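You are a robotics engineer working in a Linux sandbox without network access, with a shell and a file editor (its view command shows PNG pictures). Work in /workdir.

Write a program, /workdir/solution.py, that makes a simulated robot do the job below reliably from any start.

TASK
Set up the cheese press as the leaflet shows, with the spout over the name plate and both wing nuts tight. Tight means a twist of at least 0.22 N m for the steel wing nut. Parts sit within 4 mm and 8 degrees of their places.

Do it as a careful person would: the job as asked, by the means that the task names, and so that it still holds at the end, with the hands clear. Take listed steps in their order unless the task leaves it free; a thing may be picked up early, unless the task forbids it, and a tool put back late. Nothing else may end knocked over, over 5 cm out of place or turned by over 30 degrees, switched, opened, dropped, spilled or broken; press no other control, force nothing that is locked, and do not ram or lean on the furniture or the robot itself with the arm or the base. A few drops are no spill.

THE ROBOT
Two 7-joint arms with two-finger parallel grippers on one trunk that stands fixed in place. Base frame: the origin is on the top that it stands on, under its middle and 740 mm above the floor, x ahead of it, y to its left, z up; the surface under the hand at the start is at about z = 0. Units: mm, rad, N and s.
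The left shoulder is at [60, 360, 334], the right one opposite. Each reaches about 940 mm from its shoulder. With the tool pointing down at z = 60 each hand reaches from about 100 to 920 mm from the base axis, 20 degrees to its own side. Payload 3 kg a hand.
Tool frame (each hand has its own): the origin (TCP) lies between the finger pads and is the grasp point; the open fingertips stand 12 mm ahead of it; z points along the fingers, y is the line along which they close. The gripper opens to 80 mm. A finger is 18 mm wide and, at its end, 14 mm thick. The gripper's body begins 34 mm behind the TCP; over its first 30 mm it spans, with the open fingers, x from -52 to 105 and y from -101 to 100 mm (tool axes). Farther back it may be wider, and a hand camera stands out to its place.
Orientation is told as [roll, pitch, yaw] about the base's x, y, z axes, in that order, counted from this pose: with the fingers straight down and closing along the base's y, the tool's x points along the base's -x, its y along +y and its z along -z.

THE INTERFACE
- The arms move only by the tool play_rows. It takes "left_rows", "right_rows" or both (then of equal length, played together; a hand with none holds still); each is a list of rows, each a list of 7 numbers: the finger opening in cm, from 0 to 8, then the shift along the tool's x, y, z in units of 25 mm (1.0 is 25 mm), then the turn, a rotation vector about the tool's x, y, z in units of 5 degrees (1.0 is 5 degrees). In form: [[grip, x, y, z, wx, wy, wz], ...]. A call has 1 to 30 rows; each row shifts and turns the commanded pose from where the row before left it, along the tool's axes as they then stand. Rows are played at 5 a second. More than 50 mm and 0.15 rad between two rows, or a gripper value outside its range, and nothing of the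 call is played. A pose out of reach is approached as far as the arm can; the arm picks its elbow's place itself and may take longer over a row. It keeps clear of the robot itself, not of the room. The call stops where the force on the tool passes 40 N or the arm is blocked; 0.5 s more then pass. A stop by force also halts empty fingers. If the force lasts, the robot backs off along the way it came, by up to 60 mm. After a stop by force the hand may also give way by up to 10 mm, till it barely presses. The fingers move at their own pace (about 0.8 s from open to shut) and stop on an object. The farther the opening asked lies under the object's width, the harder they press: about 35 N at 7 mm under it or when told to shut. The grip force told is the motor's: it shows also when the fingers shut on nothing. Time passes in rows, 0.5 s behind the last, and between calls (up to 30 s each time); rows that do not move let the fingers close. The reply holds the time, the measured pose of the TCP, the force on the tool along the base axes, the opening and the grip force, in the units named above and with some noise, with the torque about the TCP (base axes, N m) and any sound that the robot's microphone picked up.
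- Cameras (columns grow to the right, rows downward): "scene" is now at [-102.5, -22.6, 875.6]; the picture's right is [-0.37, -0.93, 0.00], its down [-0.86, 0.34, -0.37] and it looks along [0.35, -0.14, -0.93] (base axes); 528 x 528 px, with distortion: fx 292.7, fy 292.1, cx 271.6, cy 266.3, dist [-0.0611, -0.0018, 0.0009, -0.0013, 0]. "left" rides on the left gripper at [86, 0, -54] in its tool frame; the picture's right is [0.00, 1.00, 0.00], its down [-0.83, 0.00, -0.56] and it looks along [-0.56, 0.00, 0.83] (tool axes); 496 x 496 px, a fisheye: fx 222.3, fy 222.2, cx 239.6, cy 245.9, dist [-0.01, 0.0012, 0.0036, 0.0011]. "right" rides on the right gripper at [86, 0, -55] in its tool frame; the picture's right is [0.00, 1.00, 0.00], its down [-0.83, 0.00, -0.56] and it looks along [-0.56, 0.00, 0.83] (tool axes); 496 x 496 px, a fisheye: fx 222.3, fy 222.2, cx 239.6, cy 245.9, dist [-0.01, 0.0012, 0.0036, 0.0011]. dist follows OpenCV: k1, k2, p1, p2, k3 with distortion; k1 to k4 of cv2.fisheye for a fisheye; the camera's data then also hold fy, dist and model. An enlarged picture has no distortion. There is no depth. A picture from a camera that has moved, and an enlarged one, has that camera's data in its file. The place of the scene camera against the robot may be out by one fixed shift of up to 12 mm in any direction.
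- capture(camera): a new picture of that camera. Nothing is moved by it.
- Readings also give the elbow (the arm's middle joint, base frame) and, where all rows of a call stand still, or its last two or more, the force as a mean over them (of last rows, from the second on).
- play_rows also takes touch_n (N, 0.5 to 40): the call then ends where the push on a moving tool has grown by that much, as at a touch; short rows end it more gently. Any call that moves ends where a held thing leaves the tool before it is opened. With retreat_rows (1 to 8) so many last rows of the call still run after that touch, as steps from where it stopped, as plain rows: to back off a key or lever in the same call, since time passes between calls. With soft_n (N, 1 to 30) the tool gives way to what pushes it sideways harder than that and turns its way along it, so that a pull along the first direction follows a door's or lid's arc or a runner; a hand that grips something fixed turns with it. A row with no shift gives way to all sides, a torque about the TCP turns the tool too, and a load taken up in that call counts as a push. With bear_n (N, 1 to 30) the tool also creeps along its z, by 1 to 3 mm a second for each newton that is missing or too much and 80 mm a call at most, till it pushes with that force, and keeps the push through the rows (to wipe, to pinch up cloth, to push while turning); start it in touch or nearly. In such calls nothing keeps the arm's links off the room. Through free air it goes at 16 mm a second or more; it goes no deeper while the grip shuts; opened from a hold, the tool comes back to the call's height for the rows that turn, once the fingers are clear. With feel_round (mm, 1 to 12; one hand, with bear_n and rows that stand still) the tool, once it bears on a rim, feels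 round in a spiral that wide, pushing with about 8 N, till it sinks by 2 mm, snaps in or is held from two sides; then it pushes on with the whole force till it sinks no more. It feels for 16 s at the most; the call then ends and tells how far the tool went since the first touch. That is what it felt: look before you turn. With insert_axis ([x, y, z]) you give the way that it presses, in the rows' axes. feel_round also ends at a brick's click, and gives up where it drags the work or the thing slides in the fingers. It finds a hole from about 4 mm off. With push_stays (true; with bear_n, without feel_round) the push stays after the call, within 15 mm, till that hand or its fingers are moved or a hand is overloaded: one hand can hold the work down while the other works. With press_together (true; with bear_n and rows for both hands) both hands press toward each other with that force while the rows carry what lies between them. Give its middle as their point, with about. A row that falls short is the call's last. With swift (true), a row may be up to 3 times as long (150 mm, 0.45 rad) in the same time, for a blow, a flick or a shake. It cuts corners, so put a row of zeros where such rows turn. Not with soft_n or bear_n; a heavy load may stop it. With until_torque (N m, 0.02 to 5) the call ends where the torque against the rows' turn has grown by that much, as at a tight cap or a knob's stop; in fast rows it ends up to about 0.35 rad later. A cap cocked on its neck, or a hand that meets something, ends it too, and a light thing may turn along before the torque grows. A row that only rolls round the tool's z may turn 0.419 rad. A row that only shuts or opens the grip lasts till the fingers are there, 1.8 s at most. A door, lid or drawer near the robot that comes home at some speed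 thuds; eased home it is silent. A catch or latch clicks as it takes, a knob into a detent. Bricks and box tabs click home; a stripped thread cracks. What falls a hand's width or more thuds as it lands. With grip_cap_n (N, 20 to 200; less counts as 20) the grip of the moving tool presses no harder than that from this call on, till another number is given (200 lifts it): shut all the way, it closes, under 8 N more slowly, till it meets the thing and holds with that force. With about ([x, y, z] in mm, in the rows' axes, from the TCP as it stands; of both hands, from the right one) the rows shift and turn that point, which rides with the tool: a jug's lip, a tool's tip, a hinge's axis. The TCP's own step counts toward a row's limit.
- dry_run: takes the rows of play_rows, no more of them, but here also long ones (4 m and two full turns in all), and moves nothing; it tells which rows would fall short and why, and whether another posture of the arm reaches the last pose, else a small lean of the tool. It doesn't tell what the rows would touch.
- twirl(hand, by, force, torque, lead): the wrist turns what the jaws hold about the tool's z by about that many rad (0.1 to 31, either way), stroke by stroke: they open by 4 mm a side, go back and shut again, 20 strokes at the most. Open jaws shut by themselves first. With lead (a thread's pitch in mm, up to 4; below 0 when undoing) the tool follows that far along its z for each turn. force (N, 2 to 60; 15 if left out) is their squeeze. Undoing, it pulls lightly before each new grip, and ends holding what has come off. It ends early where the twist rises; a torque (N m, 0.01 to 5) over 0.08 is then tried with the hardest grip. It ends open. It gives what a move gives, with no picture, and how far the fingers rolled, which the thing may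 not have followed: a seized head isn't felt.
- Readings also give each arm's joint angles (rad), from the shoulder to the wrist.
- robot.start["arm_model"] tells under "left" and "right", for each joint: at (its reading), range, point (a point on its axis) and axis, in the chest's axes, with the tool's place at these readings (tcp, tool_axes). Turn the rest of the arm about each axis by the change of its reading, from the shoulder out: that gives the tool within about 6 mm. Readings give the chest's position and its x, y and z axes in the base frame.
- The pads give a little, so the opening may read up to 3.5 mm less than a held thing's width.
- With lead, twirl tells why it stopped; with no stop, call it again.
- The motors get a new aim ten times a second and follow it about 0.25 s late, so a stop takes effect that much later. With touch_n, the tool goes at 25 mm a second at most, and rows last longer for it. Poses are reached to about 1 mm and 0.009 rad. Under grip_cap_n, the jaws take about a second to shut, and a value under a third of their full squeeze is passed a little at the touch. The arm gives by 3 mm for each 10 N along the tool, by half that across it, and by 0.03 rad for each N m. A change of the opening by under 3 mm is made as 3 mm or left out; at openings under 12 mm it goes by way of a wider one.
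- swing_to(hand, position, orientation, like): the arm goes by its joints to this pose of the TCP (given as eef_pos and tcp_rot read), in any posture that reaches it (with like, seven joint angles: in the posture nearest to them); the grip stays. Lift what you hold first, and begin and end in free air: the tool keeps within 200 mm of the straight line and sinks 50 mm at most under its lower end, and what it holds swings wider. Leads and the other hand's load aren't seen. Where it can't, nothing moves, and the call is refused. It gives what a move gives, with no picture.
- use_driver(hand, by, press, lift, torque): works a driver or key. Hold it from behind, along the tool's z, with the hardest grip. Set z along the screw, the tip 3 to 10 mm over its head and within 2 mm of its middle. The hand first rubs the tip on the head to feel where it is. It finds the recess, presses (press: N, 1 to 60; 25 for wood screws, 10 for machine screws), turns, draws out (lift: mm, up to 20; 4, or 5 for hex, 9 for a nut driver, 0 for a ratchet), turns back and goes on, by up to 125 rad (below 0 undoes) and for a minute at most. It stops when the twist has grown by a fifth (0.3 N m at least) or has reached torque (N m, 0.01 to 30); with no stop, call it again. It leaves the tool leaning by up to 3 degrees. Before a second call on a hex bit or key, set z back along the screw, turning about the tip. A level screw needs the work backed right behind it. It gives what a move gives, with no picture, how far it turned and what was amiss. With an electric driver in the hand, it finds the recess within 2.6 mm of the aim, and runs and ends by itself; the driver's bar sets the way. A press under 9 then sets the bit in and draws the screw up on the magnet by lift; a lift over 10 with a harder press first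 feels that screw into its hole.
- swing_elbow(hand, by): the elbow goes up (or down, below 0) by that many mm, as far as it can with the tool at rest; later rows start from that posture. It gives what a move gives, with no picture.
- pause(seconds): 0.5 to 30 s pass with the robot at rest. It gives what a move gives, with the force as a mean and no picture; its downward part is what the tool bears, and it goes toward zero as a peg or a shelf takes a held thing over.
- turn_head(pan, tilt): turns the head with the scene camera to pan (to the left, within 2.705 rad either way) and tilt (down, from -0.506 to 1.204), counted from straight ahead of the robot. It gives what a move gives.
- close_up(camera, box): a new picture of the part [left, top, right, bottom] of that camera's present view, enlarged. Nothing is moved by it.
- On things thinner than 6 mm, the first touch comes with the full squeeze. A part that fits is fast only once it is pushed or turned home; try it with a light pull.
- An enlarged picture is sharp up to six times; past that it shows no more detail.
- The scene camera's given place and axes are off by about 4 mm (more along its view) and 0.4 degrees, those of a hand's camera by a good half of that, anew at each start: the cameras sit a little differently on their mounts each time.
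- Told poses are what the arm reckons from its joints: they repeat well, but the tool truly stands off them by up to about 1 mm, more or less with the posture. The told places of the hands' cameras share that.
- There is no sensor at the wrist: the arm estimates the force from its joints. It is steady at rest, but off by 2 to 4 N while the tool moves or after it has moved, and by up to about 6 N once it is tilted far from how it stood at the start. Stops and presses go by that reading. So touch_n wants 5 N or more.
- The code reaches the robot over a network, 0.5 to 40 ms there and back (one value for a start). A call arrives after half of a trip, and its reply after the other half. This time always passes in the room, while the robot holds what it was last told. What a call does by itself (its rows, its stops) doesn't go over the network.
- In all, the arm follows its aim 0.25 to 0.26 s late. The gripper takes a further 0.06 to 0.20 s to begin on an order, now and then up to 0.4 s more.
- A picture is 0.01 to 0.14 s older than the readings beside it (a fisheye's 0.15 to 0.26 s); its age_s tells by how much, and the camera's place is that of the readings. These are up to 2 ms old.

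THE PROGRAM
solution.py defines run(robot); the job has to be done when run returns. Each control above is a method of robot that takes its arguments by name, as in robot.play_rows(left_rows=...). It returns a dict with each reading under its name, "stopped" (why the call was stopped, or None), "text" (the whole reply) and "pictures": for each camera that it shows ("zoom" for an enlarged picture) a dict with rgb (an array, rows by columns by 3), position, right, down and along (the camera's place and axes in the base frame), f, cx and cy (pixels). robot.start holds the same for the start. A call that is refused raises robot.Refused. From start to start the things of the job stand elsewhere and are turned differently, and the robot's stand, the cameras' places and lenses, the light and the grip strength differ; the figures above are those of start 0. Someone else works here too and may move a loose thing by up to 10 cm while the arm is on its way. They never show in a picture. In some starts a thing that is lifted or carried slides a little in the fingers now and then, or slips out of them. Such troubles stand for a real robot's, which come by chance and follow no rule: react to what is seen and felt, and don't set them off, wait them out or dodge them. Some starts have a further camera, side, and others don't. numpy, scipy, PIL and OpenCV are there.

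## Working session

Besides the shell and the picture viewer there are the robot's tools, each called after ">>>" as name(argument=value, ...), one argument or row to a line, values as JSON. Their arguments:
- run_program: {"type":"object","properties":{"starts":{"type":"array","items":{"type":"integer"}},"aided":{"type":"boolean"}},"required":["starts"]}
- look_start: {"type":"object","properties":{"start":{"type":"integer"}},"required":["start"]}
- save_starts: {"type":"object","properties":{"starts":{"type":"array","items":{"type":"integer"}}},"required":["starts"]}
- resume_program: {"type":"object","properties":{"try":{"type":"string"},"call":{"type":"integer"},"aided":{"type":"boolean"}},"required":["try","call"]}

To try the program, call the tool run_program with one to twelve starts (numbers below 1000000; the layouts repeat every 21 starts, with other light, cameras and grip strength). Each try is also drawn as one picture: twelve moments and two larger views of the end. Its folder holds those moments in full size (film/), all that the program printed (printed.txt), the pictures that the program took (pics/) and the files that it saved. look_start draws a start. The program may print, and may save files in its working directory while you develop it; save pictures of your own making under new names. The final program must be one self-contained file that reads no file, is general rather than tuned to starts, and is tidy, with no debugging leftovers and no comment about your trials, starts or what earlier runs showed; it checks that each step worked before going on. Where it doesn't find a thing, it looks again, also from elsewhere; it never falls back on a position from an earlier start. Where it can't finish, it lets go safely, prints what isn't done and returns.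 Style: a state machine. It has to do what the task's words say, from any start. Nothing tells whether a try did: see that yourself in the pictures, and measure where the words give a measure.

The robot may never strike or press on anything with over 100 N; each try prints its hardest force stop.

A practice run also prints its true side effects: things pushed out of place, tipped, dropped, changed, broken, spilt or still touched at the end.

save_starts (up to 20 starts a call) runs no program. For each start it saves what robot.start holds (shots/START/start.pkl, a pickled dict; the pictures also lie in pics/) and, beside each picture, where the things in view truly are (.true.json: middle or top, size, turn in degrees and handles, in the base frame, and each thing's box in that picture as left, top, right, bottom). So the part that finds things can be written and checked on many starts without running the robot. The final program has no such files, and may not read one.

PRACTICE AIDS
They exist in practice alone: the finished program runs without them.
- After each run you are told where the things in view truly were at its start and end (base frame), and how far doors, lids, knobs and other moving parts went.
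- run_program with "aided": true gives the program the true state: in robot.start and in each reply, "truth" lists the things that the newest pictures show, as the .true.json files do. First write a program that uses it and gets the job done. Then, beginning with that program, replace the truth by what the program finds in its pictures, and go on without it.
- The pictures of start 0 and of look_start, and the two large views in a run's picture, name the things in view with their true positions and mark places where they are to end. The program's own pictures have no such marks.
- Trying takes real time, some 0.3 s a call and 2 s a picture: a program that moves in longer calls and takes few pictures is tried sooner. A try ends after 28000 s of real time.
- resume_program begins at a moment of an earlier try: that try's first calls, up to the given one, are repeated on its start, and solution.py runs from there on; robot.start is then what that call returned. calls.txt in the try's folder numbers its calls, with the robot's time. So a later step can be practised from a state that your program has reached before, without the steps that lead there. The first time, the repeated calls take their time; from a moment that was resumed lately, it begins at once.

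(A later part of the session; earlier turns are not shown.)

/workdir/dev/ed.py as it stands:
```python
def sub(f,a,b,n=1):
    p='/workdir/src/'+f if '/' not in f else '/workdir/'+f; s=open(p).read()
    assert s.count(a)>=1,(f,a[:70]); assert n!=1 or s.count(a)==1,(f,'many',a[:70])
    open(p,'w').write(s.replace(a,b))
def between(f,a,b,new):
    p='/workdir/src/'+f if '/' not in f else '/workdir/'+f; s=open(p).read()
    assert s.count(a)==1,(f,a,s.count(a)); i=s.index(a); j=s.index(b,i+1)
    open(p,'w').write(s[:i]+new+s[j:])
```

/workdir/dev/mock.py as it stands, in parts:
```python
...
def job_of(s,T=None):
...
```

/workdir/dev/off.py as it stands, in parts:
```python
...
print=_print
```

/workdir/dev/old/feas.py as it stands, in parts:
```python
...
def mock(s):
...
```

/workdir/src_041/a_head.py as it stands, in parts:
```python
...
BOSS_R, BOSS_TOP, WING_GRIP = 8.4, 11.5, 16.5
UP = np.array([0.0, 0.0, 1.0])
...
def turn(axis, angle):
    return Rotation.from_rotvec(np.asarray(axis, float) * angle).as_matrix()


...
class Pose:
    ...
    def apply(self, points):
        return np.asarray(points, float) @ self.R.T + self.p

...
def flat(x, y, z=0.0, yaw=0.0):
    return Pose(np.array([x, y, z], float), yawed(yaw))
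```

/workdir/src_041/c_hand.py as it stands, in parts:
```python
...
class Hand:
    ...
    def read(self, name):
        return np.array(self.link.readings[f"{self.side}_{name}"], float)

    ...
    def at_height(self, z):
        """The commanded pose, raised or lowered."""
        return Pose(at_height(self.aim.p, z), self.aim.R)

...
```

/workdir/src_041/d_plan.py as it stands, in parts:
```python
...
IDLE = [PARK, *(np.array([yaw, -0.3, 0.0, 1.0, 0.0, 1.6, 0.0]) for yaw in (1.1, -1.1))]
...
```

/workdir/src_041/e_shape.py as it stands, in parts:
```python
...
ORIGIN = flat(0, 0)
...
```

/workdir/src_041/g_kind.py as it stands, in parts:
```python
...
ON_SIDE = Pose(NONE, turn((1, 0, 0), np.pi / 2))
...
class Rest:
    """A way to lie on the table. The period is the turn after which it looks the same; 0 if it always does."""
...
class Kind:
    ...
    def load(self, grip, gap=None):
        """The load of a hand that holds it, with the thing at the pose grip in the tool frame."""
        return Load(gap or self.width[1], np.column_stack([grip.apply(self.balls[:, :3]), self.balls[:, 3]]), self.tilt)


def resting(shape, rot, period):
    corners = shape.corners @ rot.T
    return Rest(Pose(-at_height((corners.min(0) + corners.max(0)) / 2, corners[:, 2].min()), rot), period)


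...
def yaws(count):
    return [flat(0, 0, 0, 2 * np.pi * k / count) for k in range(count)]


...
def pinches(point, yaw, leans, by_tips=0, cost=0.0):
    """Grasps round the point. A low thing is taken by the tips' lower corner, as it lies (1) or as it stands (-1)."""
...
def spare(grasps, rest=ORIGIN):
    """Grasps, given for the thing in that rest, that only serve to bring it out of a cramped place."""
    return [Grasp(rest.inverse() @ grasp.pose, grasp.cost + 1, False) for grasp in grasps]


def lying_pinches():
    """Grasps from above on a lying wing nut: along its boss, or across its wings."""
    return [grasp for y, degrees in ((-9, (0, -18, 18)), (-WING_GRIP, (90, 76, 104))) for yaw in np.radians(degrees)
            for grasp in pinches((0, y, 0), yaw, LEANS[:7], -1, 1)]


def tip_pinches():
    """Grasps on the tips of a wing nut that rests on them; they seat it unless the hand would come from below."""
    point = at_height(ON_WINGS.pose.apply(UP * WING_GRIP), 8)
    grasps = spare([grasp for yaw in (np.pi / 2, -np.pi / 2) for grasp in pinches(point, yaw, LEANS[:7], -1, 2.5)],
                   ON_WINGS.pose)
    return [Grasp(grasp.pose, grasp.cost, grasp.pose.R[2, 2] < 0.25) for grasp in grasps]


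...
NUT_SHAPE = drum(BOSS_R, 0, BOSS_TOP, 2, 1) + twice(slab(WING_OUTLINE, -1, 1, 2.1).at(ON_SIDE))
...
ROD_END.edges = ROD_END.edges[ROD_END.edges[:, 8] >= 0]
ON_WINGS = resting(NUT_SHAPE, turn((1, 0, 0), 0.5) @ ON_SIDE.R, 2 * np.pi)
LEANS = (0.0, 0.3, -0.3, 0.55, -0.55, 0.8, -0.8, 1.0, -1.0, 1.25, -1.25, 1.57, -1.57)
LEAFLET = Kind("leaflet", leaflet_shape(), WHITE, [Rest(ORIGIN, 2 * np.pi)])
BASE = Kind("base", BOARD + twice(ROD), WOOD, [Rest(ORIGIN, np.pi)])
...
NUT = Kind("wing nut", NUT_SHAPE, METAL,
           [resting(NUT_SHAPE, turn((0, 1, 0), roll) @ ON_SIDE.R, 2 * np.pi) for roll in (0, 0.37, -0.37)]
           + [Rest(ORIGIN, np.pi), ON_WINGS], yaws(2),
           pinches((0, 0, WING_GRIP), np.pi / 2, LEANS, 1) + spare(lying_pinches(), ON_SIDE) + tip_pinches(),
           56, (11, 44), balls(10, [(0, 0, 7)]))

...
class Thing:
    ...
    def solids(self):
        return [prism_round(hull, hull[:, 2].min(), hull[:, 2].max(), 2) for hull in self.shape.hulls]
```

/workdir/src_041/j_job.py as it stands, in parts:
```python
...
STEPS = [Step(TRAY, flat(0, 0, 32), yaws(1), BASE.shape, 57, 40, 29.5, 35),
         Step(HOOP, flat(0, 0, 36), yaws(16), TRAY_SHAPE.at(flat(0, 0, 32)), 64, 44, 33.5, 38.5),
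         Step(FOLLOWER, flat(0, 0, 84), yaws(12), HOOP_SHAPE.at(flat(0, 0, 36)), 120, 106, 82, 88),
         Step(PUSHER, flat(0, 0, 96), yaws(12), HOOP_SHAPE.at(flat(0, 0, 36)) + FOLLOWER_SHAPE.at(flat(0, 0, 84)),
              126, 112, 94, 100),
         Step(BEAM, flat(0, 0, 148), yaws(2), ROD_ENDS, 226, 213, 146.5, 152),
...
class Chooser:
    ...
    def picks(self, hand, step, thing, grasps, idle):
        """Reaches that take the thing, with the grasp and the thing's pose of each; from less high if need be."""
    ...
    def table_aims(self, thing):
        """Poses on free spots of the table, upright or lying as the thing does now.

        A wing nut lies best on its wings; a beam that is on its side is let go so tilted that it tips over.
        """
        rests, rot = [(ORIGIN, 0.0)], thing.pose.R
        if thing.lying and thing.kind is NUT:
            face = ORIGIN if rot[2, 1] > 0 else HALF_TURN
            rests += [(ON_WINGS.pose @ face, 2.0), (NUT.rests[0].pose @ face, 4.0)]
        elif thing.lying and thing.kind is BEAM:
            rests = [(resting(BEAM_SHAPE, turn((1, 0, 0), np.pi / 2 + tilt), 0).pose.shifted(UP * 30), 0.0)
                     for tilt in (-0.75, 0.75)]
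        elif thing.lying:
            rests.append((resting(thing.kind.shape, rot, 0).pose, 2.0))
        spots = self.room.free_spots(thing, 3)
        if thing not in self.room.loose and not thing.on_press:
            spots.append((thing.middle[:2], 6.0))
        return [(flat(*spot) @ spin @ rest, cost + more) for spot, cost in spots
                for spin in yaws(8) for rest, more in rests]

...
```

View /workdir/runs/041_start129/film.png

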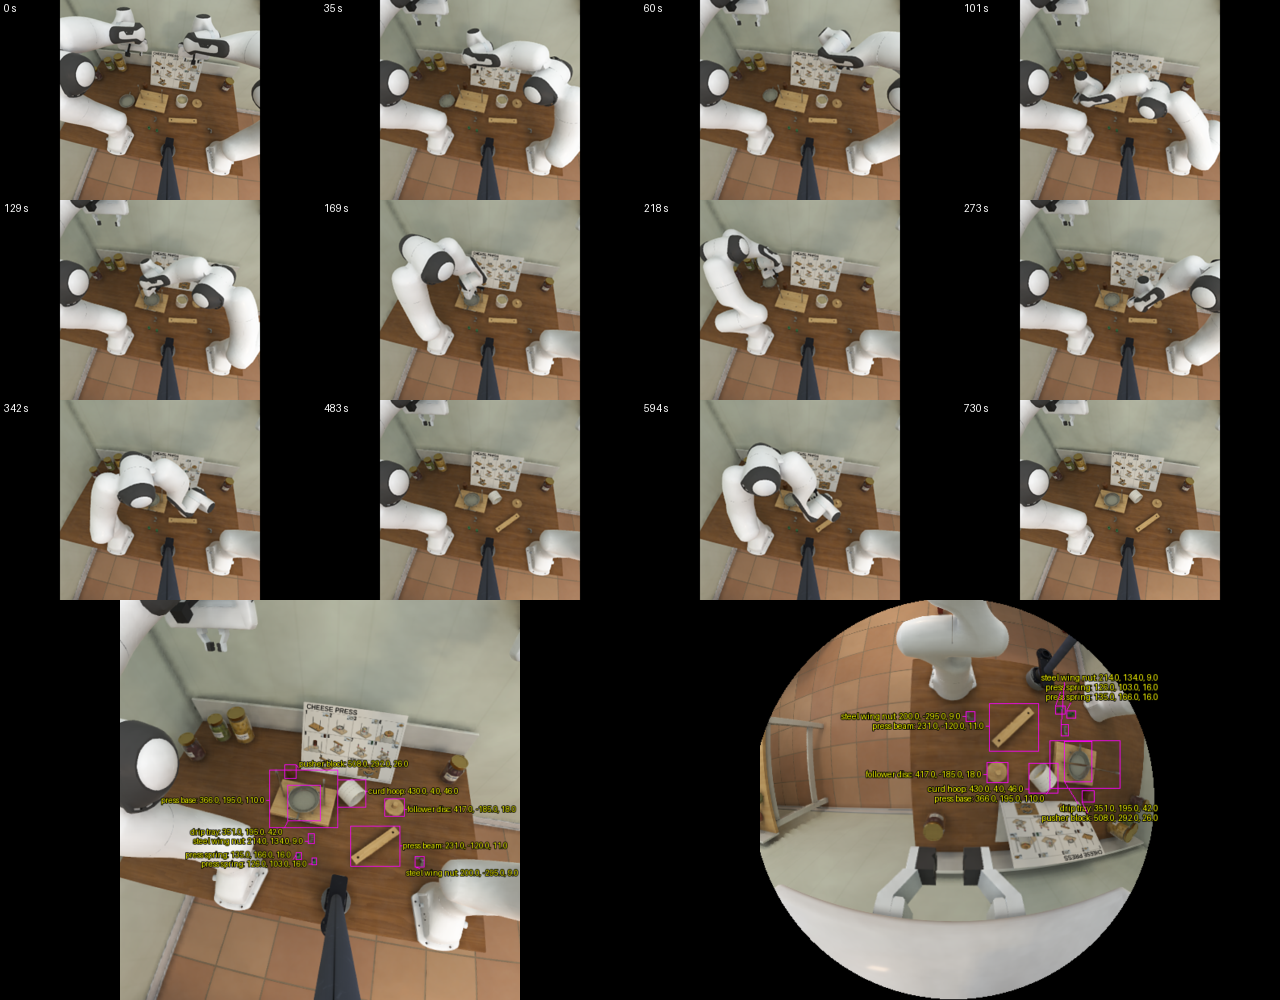

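View /workdir/runs/041_start134/film.png

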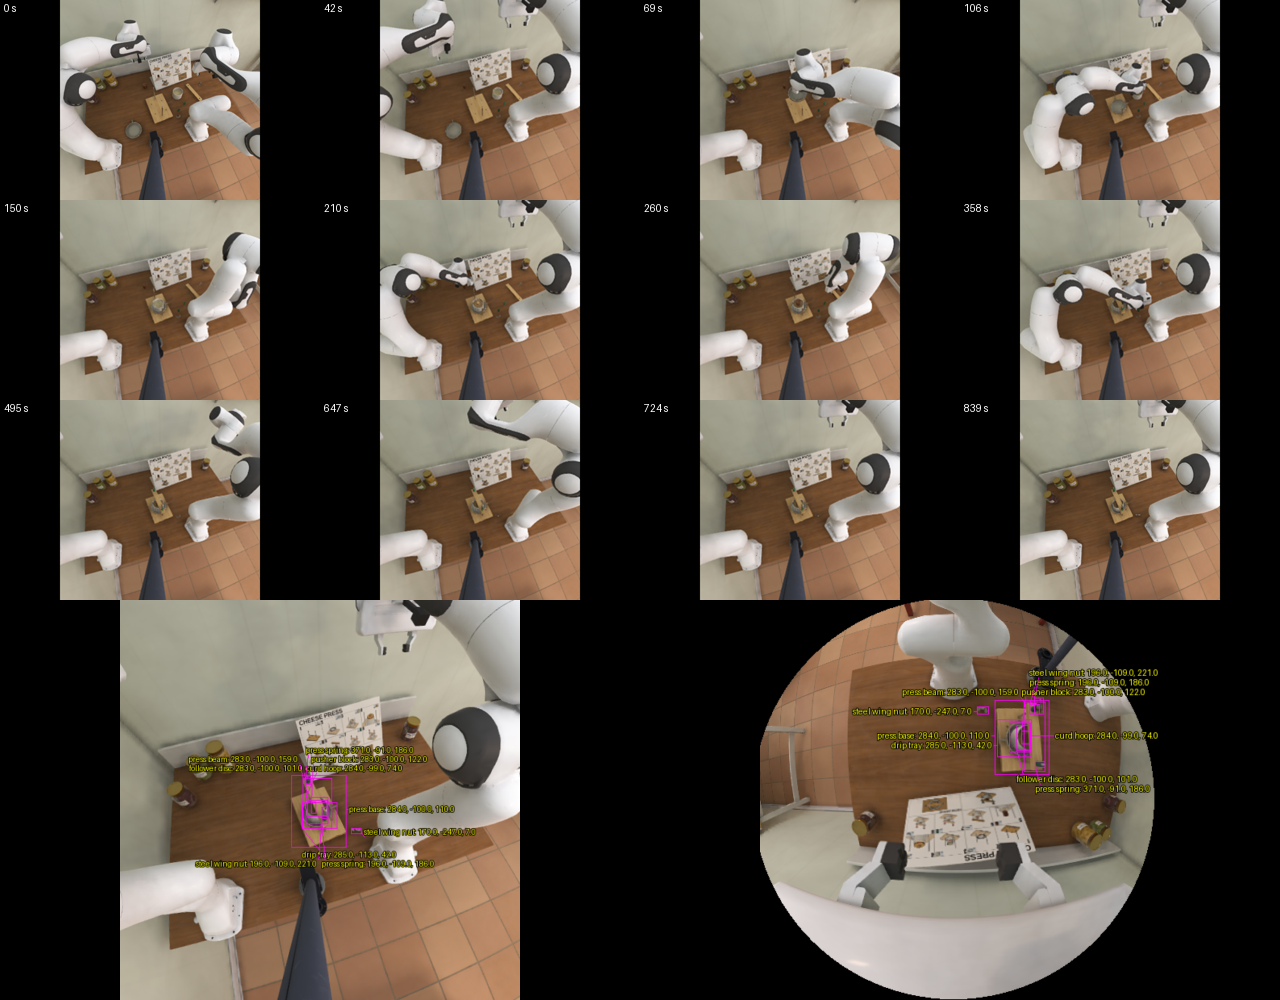

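```bash
cd /workdir; ls runs/041_start129 runs/041_start129/pics | head -30; sed -n 95,150p runs/041_start129/calls.txt | tr '\n' ';'; ls dev
```

```text
runs/041_start129:
calls.txt
film
film.png
pics
printed.txt
solution.py

runs/041_start129/pics:
000_left.json
000_left.png
000_right.json
000_right.png
000_scene.json
000_scene.png
008_left.json
008_left.png
009_zoom.json
009_zoom.png
012_right.json
012_right.png
013_zoom.json
013_zoom.png
017_left.json
017_left.png
018_zoom.json
018_zoom.png
019_zoom.json
019_zoom.png
020_zoom.json
95 102.3 s capture;96 102.3 s close_up;97 104.0 s swing_to;98 105.9 s swing_to;99 107.8 s swing_to;100 110.7 s swing_to;101 111.7 s pause;102 111.7 s capture;103 111.7 s close_up;104 112.8 s play_rows;105 115.5 s play_rows;106 116.5 s pause;107 116.5 s capture;108 116.6 s close_up;109 117.8 s play_rows;110 118.5 s play_rows;111 119.2 s play_rows;112 119.9 s play_rows;113 122.2 s play_rows;114 123.0 s play_rows;115 123.7 s play_rows;116 125.1 s play_rows;117 125.8 s play_rows;118 126.7 s play_rows;119 127.7 s play_rows;120 129.0 s play_rows;121 130.0 s pause;122 130.0 s capture;123 130.0 s close_up;124 132.3 s play_rows;125 142.8 s swing_to;126 147.9 s swing_to;127 150.8 s swing_to;128 152.1 s play_rows;129 153.1 s pause;130 153.1 s capture;131 153.1 s close_up;132 154.2 s play_rows;133 160.7 s play_rows;134 163.4 s play_rows;135 164.4 s pause;136 164.4 s capture;137 164.4 s close_up;138 166.2 s play_rows;139 166.9 s play_rows;140 168.4 s play_rows;141 169.5 s play_rows;142 170.4 s play_rows;143 171.4 s pause;144 171.4 s capture;145 171.4 s close_up;146 175.4 s play_rows;147 176.4 s pause;148 176.4 s capture;149 177.9 s swing_to;150 178.9 s swing_to;aid.py
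data.py
ed.py
f.sh
kin0.py
lint.py
m2.py
m3.py
m4.py
m5.py
m6.py
mock.py
off.py
old
probe.py
pv.py
res.py
rodt.py
rv.py
shp.py
slips.py
sm.py
sv.py
t1.py
t10.py
t2.py
t3.py
t4.py
t5.py
t6.py
t7.py
t8.py
t9.py
vis.py
x_look.py
x_nut.py
x_odd.py
x_probe.py
```

```bash
cd /workdir && cat dev/mock.py dev/res.py; cat dev/rv.py; cat runs/041_start134/printed.txt | head -20; sed -n 1,148p src/e_shape.py | grep -n "def \|class " 
```

```text
import sys,time,glob,os,pickle; sys.path[:0]=['/workdir','/workdir/dev']; os.chdir('/workdir')
for _f in sorted(glob.glob('/workdir/src/*.py')): exec(compile(open(_f).read(),_f,'exec'))
from lay import things
np.set_printoptions(precision=2,suppress=True,linewidth=200)
KINDS={'cheese press leaflet':LEAFLET,'press base':BASE,'drip tray':TRAY,'curd hoop':HOOP,'press beam':BEAM,'follower disc':FOLLOWER,'press spring':SPRING,'steel wing nut':NUT,'pusher block':PUSHER}
def true_pose(t):
    P=flat(*t['centre'][:2],t['foot_top_z'][0],np.radians(t['yaw']))
    if t['name']=='drip tray': P=P@flat(0,14)
    if t['name']=='steel wing nut': P=P@ON_SIDE.shifted(np.array([0,11.5,8.5]))
    return P
class Rob: pass
def job_of(s,T=None):
    r=Rob(); r.start=pickle.load(open(f'shots/0/start.pkl','rb'))
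    for h in('left','right'): r.start[h+'_joint angles']=PARK.tolist()
    j=Job(r); room=j.room; T=T or things(s); room.table=580
    for t in T:
        if t['name']=='canning jar':
            room.clutter.append(prism(*t['centre'][:2],0,t['size'][2]+5,t['size'][0]/2+14))
            if t['centre'][0]==620: room.table=t['centre'][1]+730+580
            if t['centre'][0]==690: room.table=t['centre'][1]-280+580
            continue
        th=Thing(KINDS[t['name']],true_pose(t))
        if th.kind is BASE: room.base=th
        elif th.kind is LEAFLET: room.leaflet=th
        else: room.loose.append(th)
    return j
def play(j,tag):
    room=j.room; out=[]
    for step in STEPS:
        for k in range(3):
            j.planner.solids=room.solids(); t=time.time()
            if not j.in_sight(): out.append('?'); break
            try: p=j.chooser.choose(step,0)
            except Trouble as e: out.append('FAIL-'+step.kind.name); room.loose.remove([t for t in room.loose if t.kind is step.kind][0]); break
            out.append('%s%s%.0f/%.0fs'%(p.pick.hand.side[0],('' if p.to_press else 'RELAY')+('' if p.pick.idle is PARK else '*'),p.cost,time.time()-t))
            if p.to_press: room.loose.remove(p.thing); break
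            tool=p.pick.hand.chain.pose(p.put.entry); p.thing.pose=(tool@p.grasp.inverse()).shifted(-UP*HOVER)
        room.placed.append(Thing(step.kind,room.base.pose@step.seat,1,True))
    j.planner.solids=room.solids()
    for nut in room.placed[-2:]:
        ways=[Fork.way(nut.pose.p,a) for a in np.arange(12)*np.pi/6]
        R=[r for i in IDLE for h in j.hands for r in j.planner.reaches(h,ways,Load(FORK_OPEN),('rods',*room.placed),[5.*(i is not PARK)]*12,i)]
        out.append('F%.0f'%min(r.cost for r in R) if R else 'FAIL-fork')
    print(tag,room.base.pose.p[:2],' '.join(out),flush=True)
if __name__=='__main__':
    from data import *
    for d in list({int(d.split('start')[-1])%21:d for d in SURVEYS}.values())[int(sys.argv[1])::int(sys.argv[2])]:
        play(job_of(0,all_truth([r for r in records(d) if r['tag'] in('park','tile')])),d.split('/')[-1])
# usage: python3 dev/res.py RUN CALL  -> writes dev/resume.py
import pickle,sys
S=pickle.load(open(f'/workdir/runs/{sys.argv[1]}/states.pkl','rb'))
if len(sys.argv)<3: print([(n,s) for n,s,_ in S]); sys.exit()
s=[s for s in S if s[0]==int(sys.argv[2]) and (len(sys.argv)<4 or s[1]==sys.argv[3])][0]
open('/workdir/dev/resume.py','w').write('RESUME=_pickle.loads(%r)\n'%pickle.dumps(s)); print(s[:2])
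# recorded views of whole runs
import sys,glob,os,pickle; sys.path[:0]=['/workdir','/workdir/dev']; os.chdir('/workdir')
for _f in sorted(glob.glob('/workdir/src/*.py'))+['dev/aid.py']: exec(compile(open(_f).read(),_f,'exec'))
log=lambda *a:None
from data import loadpic,records
def view_of(r):
    h=r['cam']; R=r['readings']; pose=Pose(np.array(R[h+'_eef_pos']),Rotation.from_euler('xyz',R[h+'_tcp_rot']).as_matrix()@TOOL_DOWN)
    sh=np.array(r['snap']['shift'][h=='right']); p=loadpic(r['file'])
    v=View.of(p,pose.R@sh,gripper_shape(R[h+'_finger_gap']).at(pose)); v.rgb=p['rgb']; v.tool=pose; return v
def held_of(r):
    g=_up(r['snap']['poses']['grip'])
    return NOTHING if g is None else BYNAME[r['snap']['plan']['thing'][0]].shape.at(view_of(r).tool@g)
def true_of(r,name):
    T=[t for t in r['truth'] or [] if KINDS.get(t['name']) is BYNAME[name]]; return T
def draw(v,shapes,cover=NOTHING,scale=2,crop=None):
    im=cv2.resize(v.rgb[...,::-1].copy(),None,fx=scale,fy=scale,interpolation=cv2.INTER_CUBIC)
    for s,c in zip(shapes,((0,0,255),(255,0,0),(0,255,0))):
        for p in v.project(v.outline(s,cover)[0])[0]: cv2.circle(im,tuple(((p+.5)*scale-.5).round().astype(int).tolist()),1,c,-1)
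    return im if crop is None else im[crop[1]*scale:crop[3]*scale,crop[0]*scale:crop[2]*scale]
grasp: the right arm was hindered: it fell short of its aim
grasp: the right arm was hindered: stopped in row 5 (right hand): the held thing left the tool; the commanded pose is now the measured one
approach: the right arm was hindered: it fell short of its aim
approach: the right arm was hindered: it fell short of its aim
choose: no arm can move the wing nut
choose: no arm can move the wing nut
choose: no arm can move the wing nut
survey: the wing nut is not to be seen
choose: no arm can move the wing nut
survey: the wing nut is not to be seen
Not done: the wing nut is not in place; the wing nuts are not known to be tight
8:def edge_rows(points, tangents, face_a, face_b, radius=0.0, weight=1.0):
14:def line(a, b, face_a, face_b, step, radius=0.0, weight=1.0):
21:def ring(radius, z, step, outward=1, upward=1, rounding=0.0, weight=1.0):
26:def walls(outline, z0, z1):
34:class Shape:
39:    def __add__(self, other):
42:    def at(self, pose):
47:        def moved(planes):
54:    def thinned(self, by):
59:    def corners(self):
62:    def hides(self, eye, points):
78:    def outline(self, eye, cover):
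102:def together(shapes):
106:def marks(*edges):
110:def slab(outline, z0, z1, step, rounding=0.0):
124:def box(x, y, z, step, rounding=0.0):
130:def drum(radius, z0, z1, step, rounding=0.0, bore=0.0, floor=0.0):
142:def gripper_shape(gap):
```

```bash
cd /workdir && cat > /tmp/c1.py <<'EOF'
import sys; sys.argv=['x']; __name__='m'
exec(open('/workdir/dev/mock.py').read())
exec('def breakdown'+open('/workdir/dev/off.py').read().split('def breakdown')[1].split('print=')[0])
def scene(base,leaf,n=8,table=580):
    j=job_of(0,[dict(name='canning jar',centre=[690,280,84],size=[90,90,168])]); r=j.room; r.table=table
    r.base=Thing(BASE,flat(base[0],base[1],0,np.radians(base[2]))); r.leaflet=Thing(LEAFLET,flat(leaf[0],leaf[1],0,np.radians(leaf[2])))
    r.placed=[Thing(s.kind,r.base.pose@s.seat,1,True) for s in STEPS[:n]]
    return j
EOF
cat > /tmp/c2.py <<'EOF'
exec(open('/tmp/c1.py').read())
j=scene((284,-100,6),(602,-322,-82))
for name,pose in (('orig',flat(155,-245,0,np.radians(98))@NUT.rests[0].pose),('wings',flat(170,-247,0,np.radians(74))@ON_WINGS.pose),('wings2',flat(170,-247,0,np.radians(254))@ON_WINGS.pose),('flat',flat(170,-247,0,np.radians(74))@NUT.rests[0].pose)):
    nut=Thing(NUT,pose); j.room.loose=[nut]; j.planner.solids=j.room.solids()
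    for lee in (0,6,14):
        j.planner.leeway=lee
        for k,idle in enumerate(IDLE):
            for h in j.hands:
                P=j.chooser.picks(h,STEPS[-1],nut,NUT.grasps,idle)
                if P: print(name,lee,k,h.side,len(P),'best cost %.1f'%min(r.cost+g.cost for r,g,_ in P),[(round(g.cost,1),g.seats) for g in dict.fromkeys(g for _,g,_ in P)][:6],P[0][0].entry)
EOF
python3 /tmp/c2.py; python3 - <<'EOF'
import json,glob
for f in sorted(glob.glob('/workdir/runs/041_start134/pics/*_right.json')+glob.glob('/workdir/runs/041_start134/pics/*_left.json')):
    n=int(f.split('/')[-1][:3])
    if 480<n<700: d=json.load(open(f)); print(f.split('/')[-1],[round(x) for x in d['position']],[round(x,2) for x in d['along']])
EOF
```

```text
orig 0 0 right 2 best cost 14.8 [(6.7, np.True_)] [ 1.02  0.13 -0.49  2.82 -2.79 -0.52  0.06]
orig 0 1 right 2 best cost 14.8 [(6.7, np.True_)] [ 1.02  0.13 -0.49  2.82 -2.79 -0.52  0.06]
orig 0 2 right 2 best cost 14.8 [(6.7, np.True_)] [ 1.02  0.13 -0.49  2.82 -2.79 -0.52  0.06]
orig 6 0 right 2 best cost 14.6 [(6.7, np.True_)] [ 1.02  0.13 -0.49  2.82 -2.79 -0.52  0.06]
orig 6 1 left 1 best cost 6.1 [(2.0, False)] [ 1.75  0.55 -0.35  1.97  0.29  0.67 -1.54]
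orig 6 1 right 2 best cost 14.6 [(6.7, np.True_)] [ 1.02  0.13 -0.49  2.82 -2.79 -0.52  0.06]
orig 6 2 right 2 best cost 14.6 [(6.7, np.True_)] [ 1.02  0.13 -0.49  2.82 -2.79 -0.52  0.06]
orig 14 0 left 1 best cost 8.5 [(2.9, False)] [ 1.68  0.49 -0.22  2.17  0.4   0.21 -3.46]
orig 14 0 right 2 best cost 14.6 [(6.7, np.True_)] [ 1.02  0.13 -0.49  2.82 -2.79 -0.52  0.06]
orig 14 1 left 5 best cost 4.7 [(2.0, False), (5.7, np.True_), (2.0, False), (2.4, True), (2.9, False)] [ 1.75  0.55 -0.35  1.97  0.29  0.67 -1.54]
orig 14 1 right 2 best cost 14.6 [(6.7, np.True_)] [ 1.02  0.13 -0.49  2.82 -2.79 -0.52  0.06]
orig 14 2 left 1 best cost 8.5 [(2.9, False)] [ 1.68  0.49 -0.22  2.17  0.4   0.21 -3.46]
orig 14 2 right 2 best cost 14.6 [(6.7, np.True_)] [ 1.02  0.13 -0.49  2.82 -2.79 -0.52  0.06]
flat 14 0 right 3 best cost 11.7 [(2.0, False)] [ 1.11  0.1  -0.5   2.94 -2.75 -0.12  1.77]
flat 14 1 left 1 best cost 7.9 [(2.0, False)] [ 1.73  0.56 -0.35  1.96  0.29  0.67 -3.47]
flat 14 1 right 3 best cost 11.7 [(2.0, False)] [ 1.11  0.1  -0.5   2.94 -2.75 -0.12  1.77]
flat 14 2 right 3 best cost 11.7 [(2.0, False)] [ 1.11  0.1  -0.5   2.94 -2.75 -0.12  1.77]
485_right.json [188, -45, 344] [0.08, -0.86, -0.5]
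493_right.json [252, -229, 135] [-0.77, -0.12, -0.62]
498_right.json [251, -230, 68] [-0.77, -0.12, -0.62]
509_left.json [349, 360, 702] [0.25, -0.0, -0.97]
518_right.json [348, -360, 702] [0.24, -0.0, -0.97]
531_right.json [249, -208, 92] [-0.73, -0.29, -0.63]
536_right.json [244, -204, 68] [-0.71, -0.32, -0.63]
544_right.json [245, -203, 41] [-0.71, -0.33, -0.63]
556_left.json [349, 360, 702] [0.25, -0.0, -0.97]
564_right.json [348, -360, 702] [0.25, -0.0, -0.97]
593_left.json [342, 423, 701] [0.24, 0.05, -0.97]
604_right.json [305, -209, 701] [0.21, 0.13, -0.97]
630_left.json [342, 422, 702] [0.24, 0.05, -0.97]
640_right.json [305, -209, 702] [0.21, 0.12, -0.97]
662_right.json [169, -311, 142] [0.0, 0.29, -0.96]
671_left.json [342, 422, 702] [0.24, 0.05, -0.97]
682_right.json [305, -209, 702] [0.21, 0.13, -0.97]
693_left.json [320, 235, 702] [0.22, -0.11, -0.97]
```

```bash
cd /workdir && cat > /tmp/c3.py <<'EOF'
import glob,re,numpy as np
for f in sorted(glob.glob('runs/03[5-9]_*/log.txt')+glob.glob('runs/040_*/log.txt')):
    L=open(f).read().splitlines(); base=None; kind=''; g=None; state=''; path=0; last=None; tg=0
    for i,l in enumerate(L):
        if l.startswith('STATE'): state=l.split()[1]
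        m=re.match(r'=(press \w+|found base [\d.]+) at \[(.*?)\]',l)
        if m: base=np.array(m[2].split(),float)
        if l.startswith('=plan'): kind=l.split()[1]
        m=re.match(r'\s+#(\d+) \S+ (\w) t([\d.]+) p\[(.*?)\].* g([\d.]+)/(\d+)',l)
        if not m: continue
        p=np.array(m[4].split(','),float)
        if state=='grasp' and int(m[6])>10 and g is None: g=p; tg=float(m[3])
        if state in('approach','choose','survey'): g=None
        if 'left the tool' in l and g is not None and state!='grasp':
            nxt=[x for x in L[i:i+150] if x.startswith('=found '+kind)][:2]
            print(f[5:-8],kind,state,'z %.0f'%p[2],'from grasp %.0f mm %.0f s'%(np.linalg.norm(p-g),float(m[3])-tg),'to base %.0f'%np.linalg.norm((p-base)[:2]),'slip xy',p[:2].round(),'|',' ; '.join(re.sub(r'=found \w+ (\w+ )?| err.*?\]| yaw \S+','',x) for x in nxt)[:110])
            g=None
EOF
python3 /tmp/c3.py
```

```text
035_start4 drip carry z 152 from grasp 135 mm 6 s to base 220 slip xy [182. -33.] | 0.85 at [220.6  38.6  10. ] tilt 0/0
035_start4 wing seat z 250 from grasp 298 mm 18 s to base 91 slip xy [ 332. -109.] | 0.80 at [ 328.  -286.4  220.4] tilt 0/0 ; 0.75 at [220.4 -23.6   8.4] tilt 90/90
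035_start4 wing tighten z 224 from grasp 250 mm 334 s to base 88 slip xy [ 326. -112.] | 
035_start5 wing tighten z 223 from grasp 343 mm 353 s to base 88 slip xy [358. 177.] | 
035_start9 curd carry z 267 from grasp 197 mm 7 s to base 260 slip xy [ 405. -479.] | 0.83 at [ 426.4 -454.3   37.5] tilt 0/0
036_start65 spring carry z 188 from grasp 306 mm 7 s to base 345 slip xy [ 380. -432.] | 0.90 at [ 370.  -430.5   16. ] tilt 0/0 ; 0.87 at [  10.7 -190.6   16. ] tilt 0/0
036_start65 wing carry z 254 from grasp 364 mm 9 s to base 261 slip xy [ 412. -337.] | 0.82 at [411.5 -90.4 220.5] tilt 0/0 ; 0.78 at [ 395.5 -250.4    8.4] tilt 90/90
036_start65 wing seat z 231 from grasp 310 mm 21 s to base 85 slip xy [236. -94.] | 0.82 at [411.5 -88.8 220.5] tilt 0/0 ; 0.82 at [411.6 -90.3 220.5] tilt 0/0
036_start71 follower carry z 89 from grasp 158 mm 6 s to base 443 slip xy [ 305. -542.] | 0.68 at [ 283.9 -562.3   17.5] tilt 0/0
036_start71 wing carry z 125 from grasp 122 mm 6 s to base 487 slip xy [ 461. -555.] | 0.74 at [ 154.4 -245.2    8.5] tilt 90/90 ; 0.73 at [ 488.1 -516.7    8.5] tilt 90/90
036_start71 wing carry z 213 from grasp 208 mm 8 s to base 184 slip xy [361.  66.] | 0.76 at [ 154.1 -245.8    8.4] tilt 90/90 ; 0.66 at [362.1 116.7   8.4] tilt 90/118
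036_start71 wing carry z 231 from grasp 311 mm 8 s to base 126 slip xy [276.  25.] | 0.76 at [95.  99.4  8.5] tilt 90/90 ; 0.75 at [ 154.5 -244.8    8.5] tilt 90/90
036_start71 wing carry z 126 from grasp 451 mm 16 s to base 254 slip xy [513.   8.] | 0.76 at [ 194.3 -109.4  220.4] tilt 0/0 ; 0.70 at [563.5  71.5   8.4] tilt 90/118
036_start82 wing seat z 226 from grasp 275 mm 22 s to base 93 slip xy [307.  50.] | 0.76 at [133.   -2.4 220.4] tilt 0/0 ; 0.76 at [133.9  -3.1 220.4] tilt 0/0
037_start101 wing seat z 226 from grasp 253 mm 21 s to base 94 slip xy [392.  78.] | 0.81 at [366.3 256.3 220.4] tilt 0/0 ; 0.68 at [668.3 585.7  11.5] tilt 0/0
037_start102 beam carry z 298 from grasp 361 mm 9 s to base 60 slip xy [ 292. -166.] | 0.94 at [ 480.9 -186.2   11. ] tilt 0/180
037_start85 drip seat z 84 from grasp 269 mm 105 s to base 61 slip xy [195. 110.] | 
037_start85 wing carry z 170 from grasp 159 mm 6 s to base 232 slip xy [437. -56.] | 0.86 at [328.2 108.8 220.4] tilt 0/0 ; 0.80 at [443.3 -23.2   8.5] tilt 90/90
037_start86 wing carry z 222 from grasp 361 mm 10 s to base 246 slip xy [ 422. -318.] | 0.85 at [411.7 -90.3 220.4] tilt 0/0 ; 0.73 at [ 445.2 -285.5    8.4] tilt 90/118
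037_start92 drip carry z 158 from grasp 148 mm 6 s to base 248 slip xy [248. 145.] | 0.85 at [280.6 176.   10. ] tilt 0/0
038_start101 wing seat z 228 from grasp 478 mm 25 s to base 90 slip xy [400.  84.] | 0.82 at [367.1 258.5 220.4] tilt 0/0 ; 0.67 at [672.  592.3   8.4] tilt 90/0
038_start92 wing seat z 228 from grasp 276 mm 24 s to base 91 slip xy [375. -88.] | 0.78 at [ 194.2 -110.8  220.4] tilt 0/0 ; 0.78 at [ 195.2 -110.9  220.4] tilt 0/0
039_start108 beam carry z 171 from grasp 156 mm 6 s to base 298 slip xy [265. -86.] | 0.90 at [252.  -84.6  11. ] tilt 0/0 ; 0.90 at [252.9 -84.5  11. ] tilt 0/0
039_start110 follower carry z 162 from grasp 143 mm 6 s to base 373 slip xy [ 435. -101.] | 0.71 at [ 414.9 -134.8   17.5] tilt 0/0
039_start111 spring carry z 135 from grasp 111 mm 6 s to base 210 slip xy [341. 267.] | 0.91 at [336.7 258.4  16. ] tilt 0/0 ; 0.89 at [118.1 157.6  16. ] tilt 0/0
039_start114 wing tighten z 222 from grasp 414 mm 334 s to base 89 slip xy [ 356. -312.] | 
040_start14 pusher carry z 149 from grasp 172 mm 8 s to base 165 slip xy [494. 225.] | 0.62 at [511.7 334.6  26. ] tilt 0/180
040_start9 beam carry z 248 from grasp 231 mm 6 s to base 423 slip xy [ 332. -648.] | 0.87 at [ 334.  -649.1   11. ] tilt 0/0 ; 0.93 at [317.8 246.7  11. ] tilt 0/0
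```

```bash
cd /workdir && cat > /tmp/e3.py <<'EOF'
exec(open('/workdir/dev/ed.py').read())
between('g_kind.py','def lying_pinches():','def tip_pinches():','''def lying_pinches(rest):
    """Spare grasps from all sides on a lying wing nut. Set on askew, the jaws first turn it square."""
    return spare([grasp for yaw in np.radians(range(0, 360, 15)) for grasp in pinches(
        at_height(rest.apply(UP * (9 + (WING_GRIP - 9) * np.sin(yaw) ** 2)), 8), yaw, LEANS[:7], -1,
        1 + 3 * np.sin(2 * yaw) ** 2 + 1.5 * (rest is ON_WINGS.pose))], rest)


''')
sub('g_kind.py',"""           pinches((0, 0, WING_GRIP), np.pi / 2, LEANS, 1) + spare(lying_pinches(), ON_SIDE) + tip_pinches(),
""","""           pinches((0, 0, WING_GRIP), np.pi / 2, LEANS, 1) + tip_pinches()
           + lying_pinches(NUT_ON_SIDE.pose) + lying_pinches(ON_WINGS.pose),
""")
sub('g_kind.py',"ON_WINGS = resting(","NUT_ON_SIDE = resting(NUT_SHAPE, ON_SIDE.R, 2 * np.pi)\nON_WINGS = resting(")
sub('g_kind.py',"""           [resting(NUT_SHAPE, turn((0, 1, 0), roll) @ ON_SIDE.R, 2 * np.pi) for roll in (0, 0.37, -0.37)]
           + [Rest(ORIGIN, np.pi), ON_WINGS], yaws(2),""","""           [NUT_ON_SIDE, *(resting(NUT_SHAPE, turn((0, 1, 0), roll) @ ON_SIDE.R, 2 * np.pi) for roll in (0.37, -0.37)),
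            Rest(ORIGIN, np.pi), ON_WINGS], yaws(2),""")
sub('j_job.py',"(NUT.rests[0].pose @ face, 4.0)","(NUT_ON_SIDE.pose @ face, 4.0)")
EOF
python3 /tmp/e3.py; cat > /tmp/c4.py <<'EOF'
exec(open('/tmp/c1.py').read())
print(NUT_ON_SIDE.pose.p,NUT_ON_SIDE.pose.apply(UP*9),ON_WINGS.pose.apply(UP*9),ON_WINGS.pose.apply(UP*16.5),len(NUT.grasps))
EOF
python3 /tmp/c4.py; time python3 /tmp/c2.py | cut -c1-200
```

```text
[-0.   11.45  8.4 ] [0.   2.45 8.4 ] [0.   0.38 8.57] [ 0.   -6.21  4.97] 363
orig 0 0 right 4 best cost 14.8 [(6.7, np.True_), (np.float64(6.7), False)] [ 1.02  0.13 -0.49  2.82 -2.79 -0.52  0.06]
orig 0 1 left 1 best cost 11.4 [(np.float64(6.5), False)] [ 1.73  0.5  -0.31  2.07  0.39  0.48 -1.64]
orig 0 1 right 4 best cost 14.8 [(6.7, np.True_), (np.float64(6.7), False)] [ 1.02  0.13 -0.49  2.82 -2.79 -0.52  0.06]
orig 0 2 right 4 best cost 14.8 [(6.7, np.True_), (np.float64(6.7), False)] [ 1.02  0.13 -0.49  2.82 -2.79 -0.52  0.06]
orig 6 0 right 4 best cost 14.6 [(6.7, np.True_), (np.float64(6.7), False)] [ 1.02  0.13 -0.49  2.82 -2.79 -0.52  0.06]
orig 6 1 left 3 best cost 7.0 [(np.float64(2.8), False), (np.float64(6.5), False)] [ 1.75  0.55 -0.35  1.97  0.29  0.67 -1.52]
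orig 6 1 right 4 best cost 14.6 [(6.7, np.True_), (np.float64(6.7), False)] [ 1.02  0.13 -0.49  2.82 -2.79 -0.52  0.06]
orig 6 2 right 4 best cost 14.6 [(6.7, np.True_), (np.float64(6.7), False)] [ 1.02  0.13 -0.49  2.82 -2.79 -0.52  0.06]
orig 14 0 left 2 best cost 7.0 [(np.float64(3.2), False), (np.float64(2.9), False)] [ 1.68  0.49 -0.22  2.17  0.4   0.21 -0.31]
orig 14 0 right 4 best cost 14.6 [(6.7, np.True_), (np.float64(6.7), False)] [ 1.02  0.13 -0.49  2.82 -2.79 -0.52  0.06]
orig 14 1 left 14 best cost 5.3 [(np.float64(4.2), False), (np.float64(2.8), False), (np.float64(6.5), False), (np.float64(5.0), False), (np.float64(4.2), False), (np.float64(3.2), False)] [ 1.75  0.5
orig 14 1 right 4 best cost 14.6 [(6.7, np.True_), (np.float64(6.7), False)] [ 1.02  0.13 -0.49  2.82 -2.79 -0.52  0.06]
orig 14 2 left 3 best cost 6.8 [(np.float64(3.2), False), (np.float64(2.9), False)] [ 1.68  0.49 -0.22  2.17  0.4   0.21 -0.31]
orig 14 2 right 4 best cost 14.6 [(6.7, np.True_), (np.float64(6.7), False)] [ 1.02  0.13 -0.49  2.82 -2.79 -0.52  0.06]
wings 0 0 right 12 best cost 13.2 [(np.float64(6.5), False), (np.float64(3.5), False), (np.float64(5.8), False), (np.float64(4.3), False)] [ 1.07  0.1  -0.48  2.93 -2.75 -0.13 -0.3 ]
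wings 0 1 left 4 best cost 8.1 [(np.float64(6.5), False), (np.float64(3.5), False), (np.float64(5.8), False), (np.float64(4.3), False)] [ 1.73  0.56 -0.35  1.95  0.3   0.68 -1.44]
wings 0 1 right 12 best cost 13.2 [(np.float64(6.5), False), (np.float64(3.5), False), (np.float64(5.8), False), (np.float64(4.3), False)] [ 1.07  0.1  -0.48  2.93 -2.75 -0.13 -0.3 ]
wings 0 2 right 12 best cost 13.2 [(np.float64(6.5), False), (np.float64(3.5), False), (np.float64(5.8), False), (np.float64(4.3), False)] [ 1.07  0.1  -0.48  2.93 -2.75 -0.13 -0.3 ]
wings 6 0 right 12 best cost 11.1 [(np.float64(6.5), False), (np.float64(3.5), False), (np.float64(5.8), False), (np.float64(4.3), False)] [ 1.07  0.1  -0.48  2.93 -2.75 -0.13 -0.3 ]
wings 6 1 left 4 best cost 7.2 [(np.float64(3.5), False), (np.float64(4.3), False), (np.float64(5.8), False), (np.float64(6.5), False)] [ 1.73  0.56 -0.35  1.96  0.29  0.67 -0.65]
wings 6 1 right 12 best cost 11.1 [(np.float64(6.5), False), (np.float64(3.5), False), (np.float64(5.8), False), (np.float64(4.3), False)] [ 1.07  0.1  -0.48  2.93 -2.75 -0.13 -0.3 ]
wings 6 2 right 12 best cost 11.1 [(np.float64(6.5), False), (np.float64(3.5), False), (np.float64(5.8), False), (np.float64(4.3), False)] [ 1.07  0.1  -0.48  2.93 -2.75 -0.13 -0.3 ]
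wings 14 0 right 19 best cost 10.1 [(np.float64(5.8), False), (np.float64(4.3), False), (np.float64(3.5), False), (np.float64(6.5), False), (np.float64(5.2), False), (np.float64(4.2), False)] [ 1.08  
wings 14 1 left 6 best cost 7.2 [(np.float64(3.5), False), (np.float64(4.3), False), (np.float64(5.8), False), (np.float64(6.5), False), (np.float64(4.2), False), (np.float64(4.2), False)] [ 1.73  0.5
wings 14 1 right 19 best cost 10.1 [(np.float64(5.8), False), (np.float64(4.3), False), (np.float64(3.5), False), (np.float64(6.5), False), (np.float64(5.2), False), (np.float64(4.2), False)] [ 1.08  
wings 14 2 right 19 best cost 10.1 [(np.float64(5.8), False), (np.float64(4.3), False), (np.float64(3.5), False), (np.float64(6.5), False), (np.float64(5.2), False), (np.float64(4.2), False)] [ 1.08  
wings2 0 0 right 6 best cost 13.0 [(np.float64(3.5), False), (np.float64(4.2), False)] [ 1.08  0.1  -0.48  2.94 -2.76 -0.13 -1.06]
wings2 0 1 left 2 best cost 8.0 [(np.float64(3.5), False), (np.float64(4.2), False)] [ 1.73  0.56 -0.35  1.95  0.29  0.68 -0.65]
wings2 0 1 right 6 best cost 13.0 [(np.float64(3.5), False), (np.float64(4.2), False)] [ 1.08  0.1  -0.48  2.94 -2.76 -0.13 -1.06]
wings2 0 2 right 6 best cost 13.0 [(np.float64(3.5), False), (np.float64(4.2), False)] [ 1.08  0.1  -0.48  2.94 -2.76 -0.13 -1.06]
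wings2 6 0 right 15 best cost 11.0 [(np.float64(3.5), False), (np.float64(4.2), False), (np.float64(5.8), False), (np.float64(6.5), False), (np.float64(5.8), False)] [ 1.08  0.1  -0.48  2.94 -2.76 -0.
wings2 6 1 left 5 best cost 7.2 [(np.float64(6.5), False), (np.float64(5.8), False), (np.float64(4.2), False), (np.float64(3.5), False), (np.float64(5.8), False)] [ 1.73  0.56 -0.35  1.96  0.29  0.67 
wings2 6 1 right 15 best cost 11.0 [(np.float64(3.5), False), (np.float64(4.2), False), (np.float64(5.8), False), (np.float64(6.5), False), (np.float64(5.8), False)] [ 1.08  0.1  -0.48  2.94 -2.76 -0.
wings2 6 2 right 15 best cost 11.0 [(np.float64(3.5), False), (np.float64(4.2), False), (np.float64(5.8), False), (np.float64(6.5), False), (np.float64(5.8), False)] [ 1.08  0.1  -0.48  2.94 -2.76 -0.
wings2 14 0 right 22 best cost 10.1 [(np.float64(4.2), False), (np.float64(5.8), False), (np.float64(3.5), False), (np.float64(6.5), False), (np.float64(5.2), False), (np.float64(4.2), False)] [ 1.08 
wings2 14 1 left 7 best cost 7.2 [(np.float64(6.5), False), (np.float64(5.8), False), (np.float64(4.2), False), (np.float64(3.5), False), (np.float64(5.8), False), (np.float64(4.2), False)] [ 1.73  0.
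wings2 14 1 right 22 best cost 10.1 [(np.float64(4.2), False), (np.float64(5.8), False), (np.float64(3.5), False), (np.float64(6.5), False), (np.float64(5.2), False), (np.float64(4.2), False)] [ 1.08 
wings2 14 2 right 22 best cost 10.1 [(np.float64(4.2), False), (np.float64(5.8), False), (np.float64(3.5), False), (np.float64(6.5), False), (np.float64(5.2), False), (np.float64(4.2), False)] [ 1.08 
flat 0 0 right 9 best cost 12.1 [(np.float64(5.0), False), (np.float64(2.0), False), (np.float64(4.2), False)] [ 1.08  0.1  -0.48  2.94 -2.76 -0.13 -0.29]
flat 0 1 left 3 best cost 7.0 [(np.float64(5.0), False), (np.float64(2.0), False), (np.float64(4.2), False)] [ 1.73  0.56 -0.35  1.95  0.29  0.68 -1.44]
flat 0 1 right 9 best cost 12.1 [(np.float64(5.0), False), (np.float64(2.0), False), (np.float64(4.2), False)] [ 1.08  0.1  -0.48  2.94 -2.76 -0.13 -0.29]
flat 0 2 right 9 best cost 12.1 [(np.float64(5.0), False), (np.float64(2.0), False), (np.float64(4.2), False)] [ 1.08  0.1  -0.48  2.94 -2.76 -0.13 -0.29]
flat 6 0 right 12 best cost 9.9 [(np.float64(5.0), False), (np.float64(2.0), False), (np.float64(4.2), False), (np.float64(2.8), False)] [ 1.08  0.1  -0.48  2.94 -2.76 -0.13 -0.29]
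flat 6 1 left 4 best cost 5.6 [(np.float64(2.8), False), (np.float64(2.0), False), (np.float64(4.2), False), (np.float64(5.0), False)] [ 1.73  0.56 -0.35  1.96  0.29  0.67 -0.91]
flat 6 1 right 12 best cost 9.9 [(np.float64(5.0), False), (np.float64(2.0), False), (np.float64(4.2), False), (np.float64(2.8), False)] [ 1.08  0.1  -0.48  2.94 -2.76 -0.13 -0.29]
flat 6 2 right 12 best cost 9.9 [(np.float64(5.0), False), (np.float64(2.0), False), (np.float64(4.2), False), (np.float64(2.8), False)] [ 1.08  0.1  -0.48  2.94 -2.76 -0.13 -0.29]
flat 14 0 right 16 best cost 8.8 [(np.float64(4.2), False), (np.float64(2.8), False), (np.float64(2.0), False), (np.float64(5.0), False), (np.float64(2.8), False), (np.float64(3.6), False)] [ 1.09  0.
flat 14 1 left 4 best cost 5.6 [(np.float64(2.8), False), (np.float64(2.0), False), (np.float64(4.2), False), (np.float64(5.0), False)] [ 1.73  0.56 -0.35  1.96  0.29  0.67 -0.91]
flat 14 1 right 16 best cost 8.8 [(np.float64(4.2), False), (np.float64(2.8), False), (np.float64(2.0), False), (np.float64(5.0), False), (np.float64(2.8), False), (np.float64(3.6), False)] [ 1.09  0.
flat 14 2 right 16 best cost 8.8 [(np.float64(4.2), False), (np.float64(2.8), False), (np.float64(2.0), False), (np.float64(5.0), False), (np.float64(2.8), False), (np.float64(3.6), False)] [ 1.09  0.
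real	0m48.550s
user	0m46.318s
sys	0m0.931s
```

```bash
cd /workdir && cat > /tmp/c5.py <<'EOF'
import glob,re,numpy as np
R=np.array([[-2.86234, 2.86234], [-1.72788, 1.72788], [-2.86234, 2.86234], [0.10472, 3.03687], [-2.86234, 2.86234], [-0.57596, 3.12414], [-3.64774, 2.07694]])
rows=[]
for f in sorted(glob.glob('runs/03[6-9]_*/log.txt')):
    cur=None
    for l in open(f):
        m=re.match(r'=plan (.*?) (left|right) cost ([\d.]+) \(([\d.]+) ([\d.]+)\) (\w+) .*lean ([\d.]+) \[(.*?)\] \[(.*?)\]',l)
        if m:
            q=np.array(m[8].split(),float); s=np.minimum(q-R[:,0],R[:,1]-q)
            cur=[f[5:-8],m[1],m[2],float(m[4]),float(m[5]),m[6],s.min(),s.argmin()+1,q[4],'']; rows.append(cur)
        if l.startswith('!!') and cur and not cur[-1]: cur[-1]=l[3:75].strip()
bad=lambda r:any(k in r[-1] for k in('fell short','no arm can get','blocked','force on'))
for lo,hi in((0,1),(1,2),(2,4),(4,6),(6,8),(8,12),(12,99)):
    S=[r for r in rows if lo<=r[3]<hi]; print(lo,hi,len(S),sum(map(bad,S)))
for r in rows:
    if r[3]>=7 or bad(r): print('%s %s %s pick %.1f put %.1f %s slack %.2f j%d q5 %.1f %s'%tuple(r))
EOF
python3 /tmp/c5.py
```

```text
0 1 334 0
1 2 53 0
2 4 49 0
4 6 30 1
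6 8 8 1
8 12 9 0
12 99 0 0
036_start71 wing nut right pick 8.2 put 3.2 RELAY slack 0.14 j6 q5 -2.5 carry: the right arm was hindered: stopped (right hand): the held thing
036_start80 wing nut right pick 8.4 put 0.1 press slack 0.05 j4 q5 1.0 The cheese press is set up, and both wing nuts are tight.
036_start82 wing nut right pick 8.4 put 0.2 press slack 0.09 j4 q5 -1.9 approach: the wing nut is not where it was seen
037_start84 wing nut right pick 7.8 put 4.6 RELAY slack 0.99 j2 q5 -0.2 choose: no arm can move the wing nut
037_start86 spring right pick 9.1 put 1.5 press slack 0.04 j4 q5 0.9 grasp: the right arm was hindered: stopped in row 5 (right hand): the he
037_start88 wing nut right pick 9.6 put 0.3 press slack 0.11 j6 q5 -2.7 The cheese press is set up, and both wing nuts are tight.
037_start92 wing nut right pick 8.4 put 3.2 RELAY slack 0.12 j6 q5 -2.5 
038_start101 wing nut right pick 4.9 put 0.1 press slack 0.05 j4 q5 0.7 level: no arm can get there
038_start101 wing nut right pick 7.2 put 0.1 press slack 0.05 j4 q5 1.0 level: no arm can get there
038_start101 wing nut right pick 7.3 put 0.1 press slack 0.05 j4 q5 1.0 
038_start88 wing nut right pick 9.1 put 5.3 RELAY slack 0.08 j6 q5 -2.4 
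038_start92 wing nut right pick 7.8 put 5.0 RELAY slack 0.06 j6 q5 -2.8 
039_start108 wing nut left pick 7.2 put 1.0 press slack 0.06 j4 q5 -0.6 grasp: the left arm was hindered: stopped in row 5 (left hand): the held
039_start109 wing nut right pick 9.5 put 0.3 press slack 0.11 j6 q5 -2.7 The cheese press is set up, and both wing nuts are tight.
039_start122 wing nut right pick 8.1 put 0.1 press slack 0.05 j4 q5 1.0 The cheese press is set up, and both wing nuts are tight.
```

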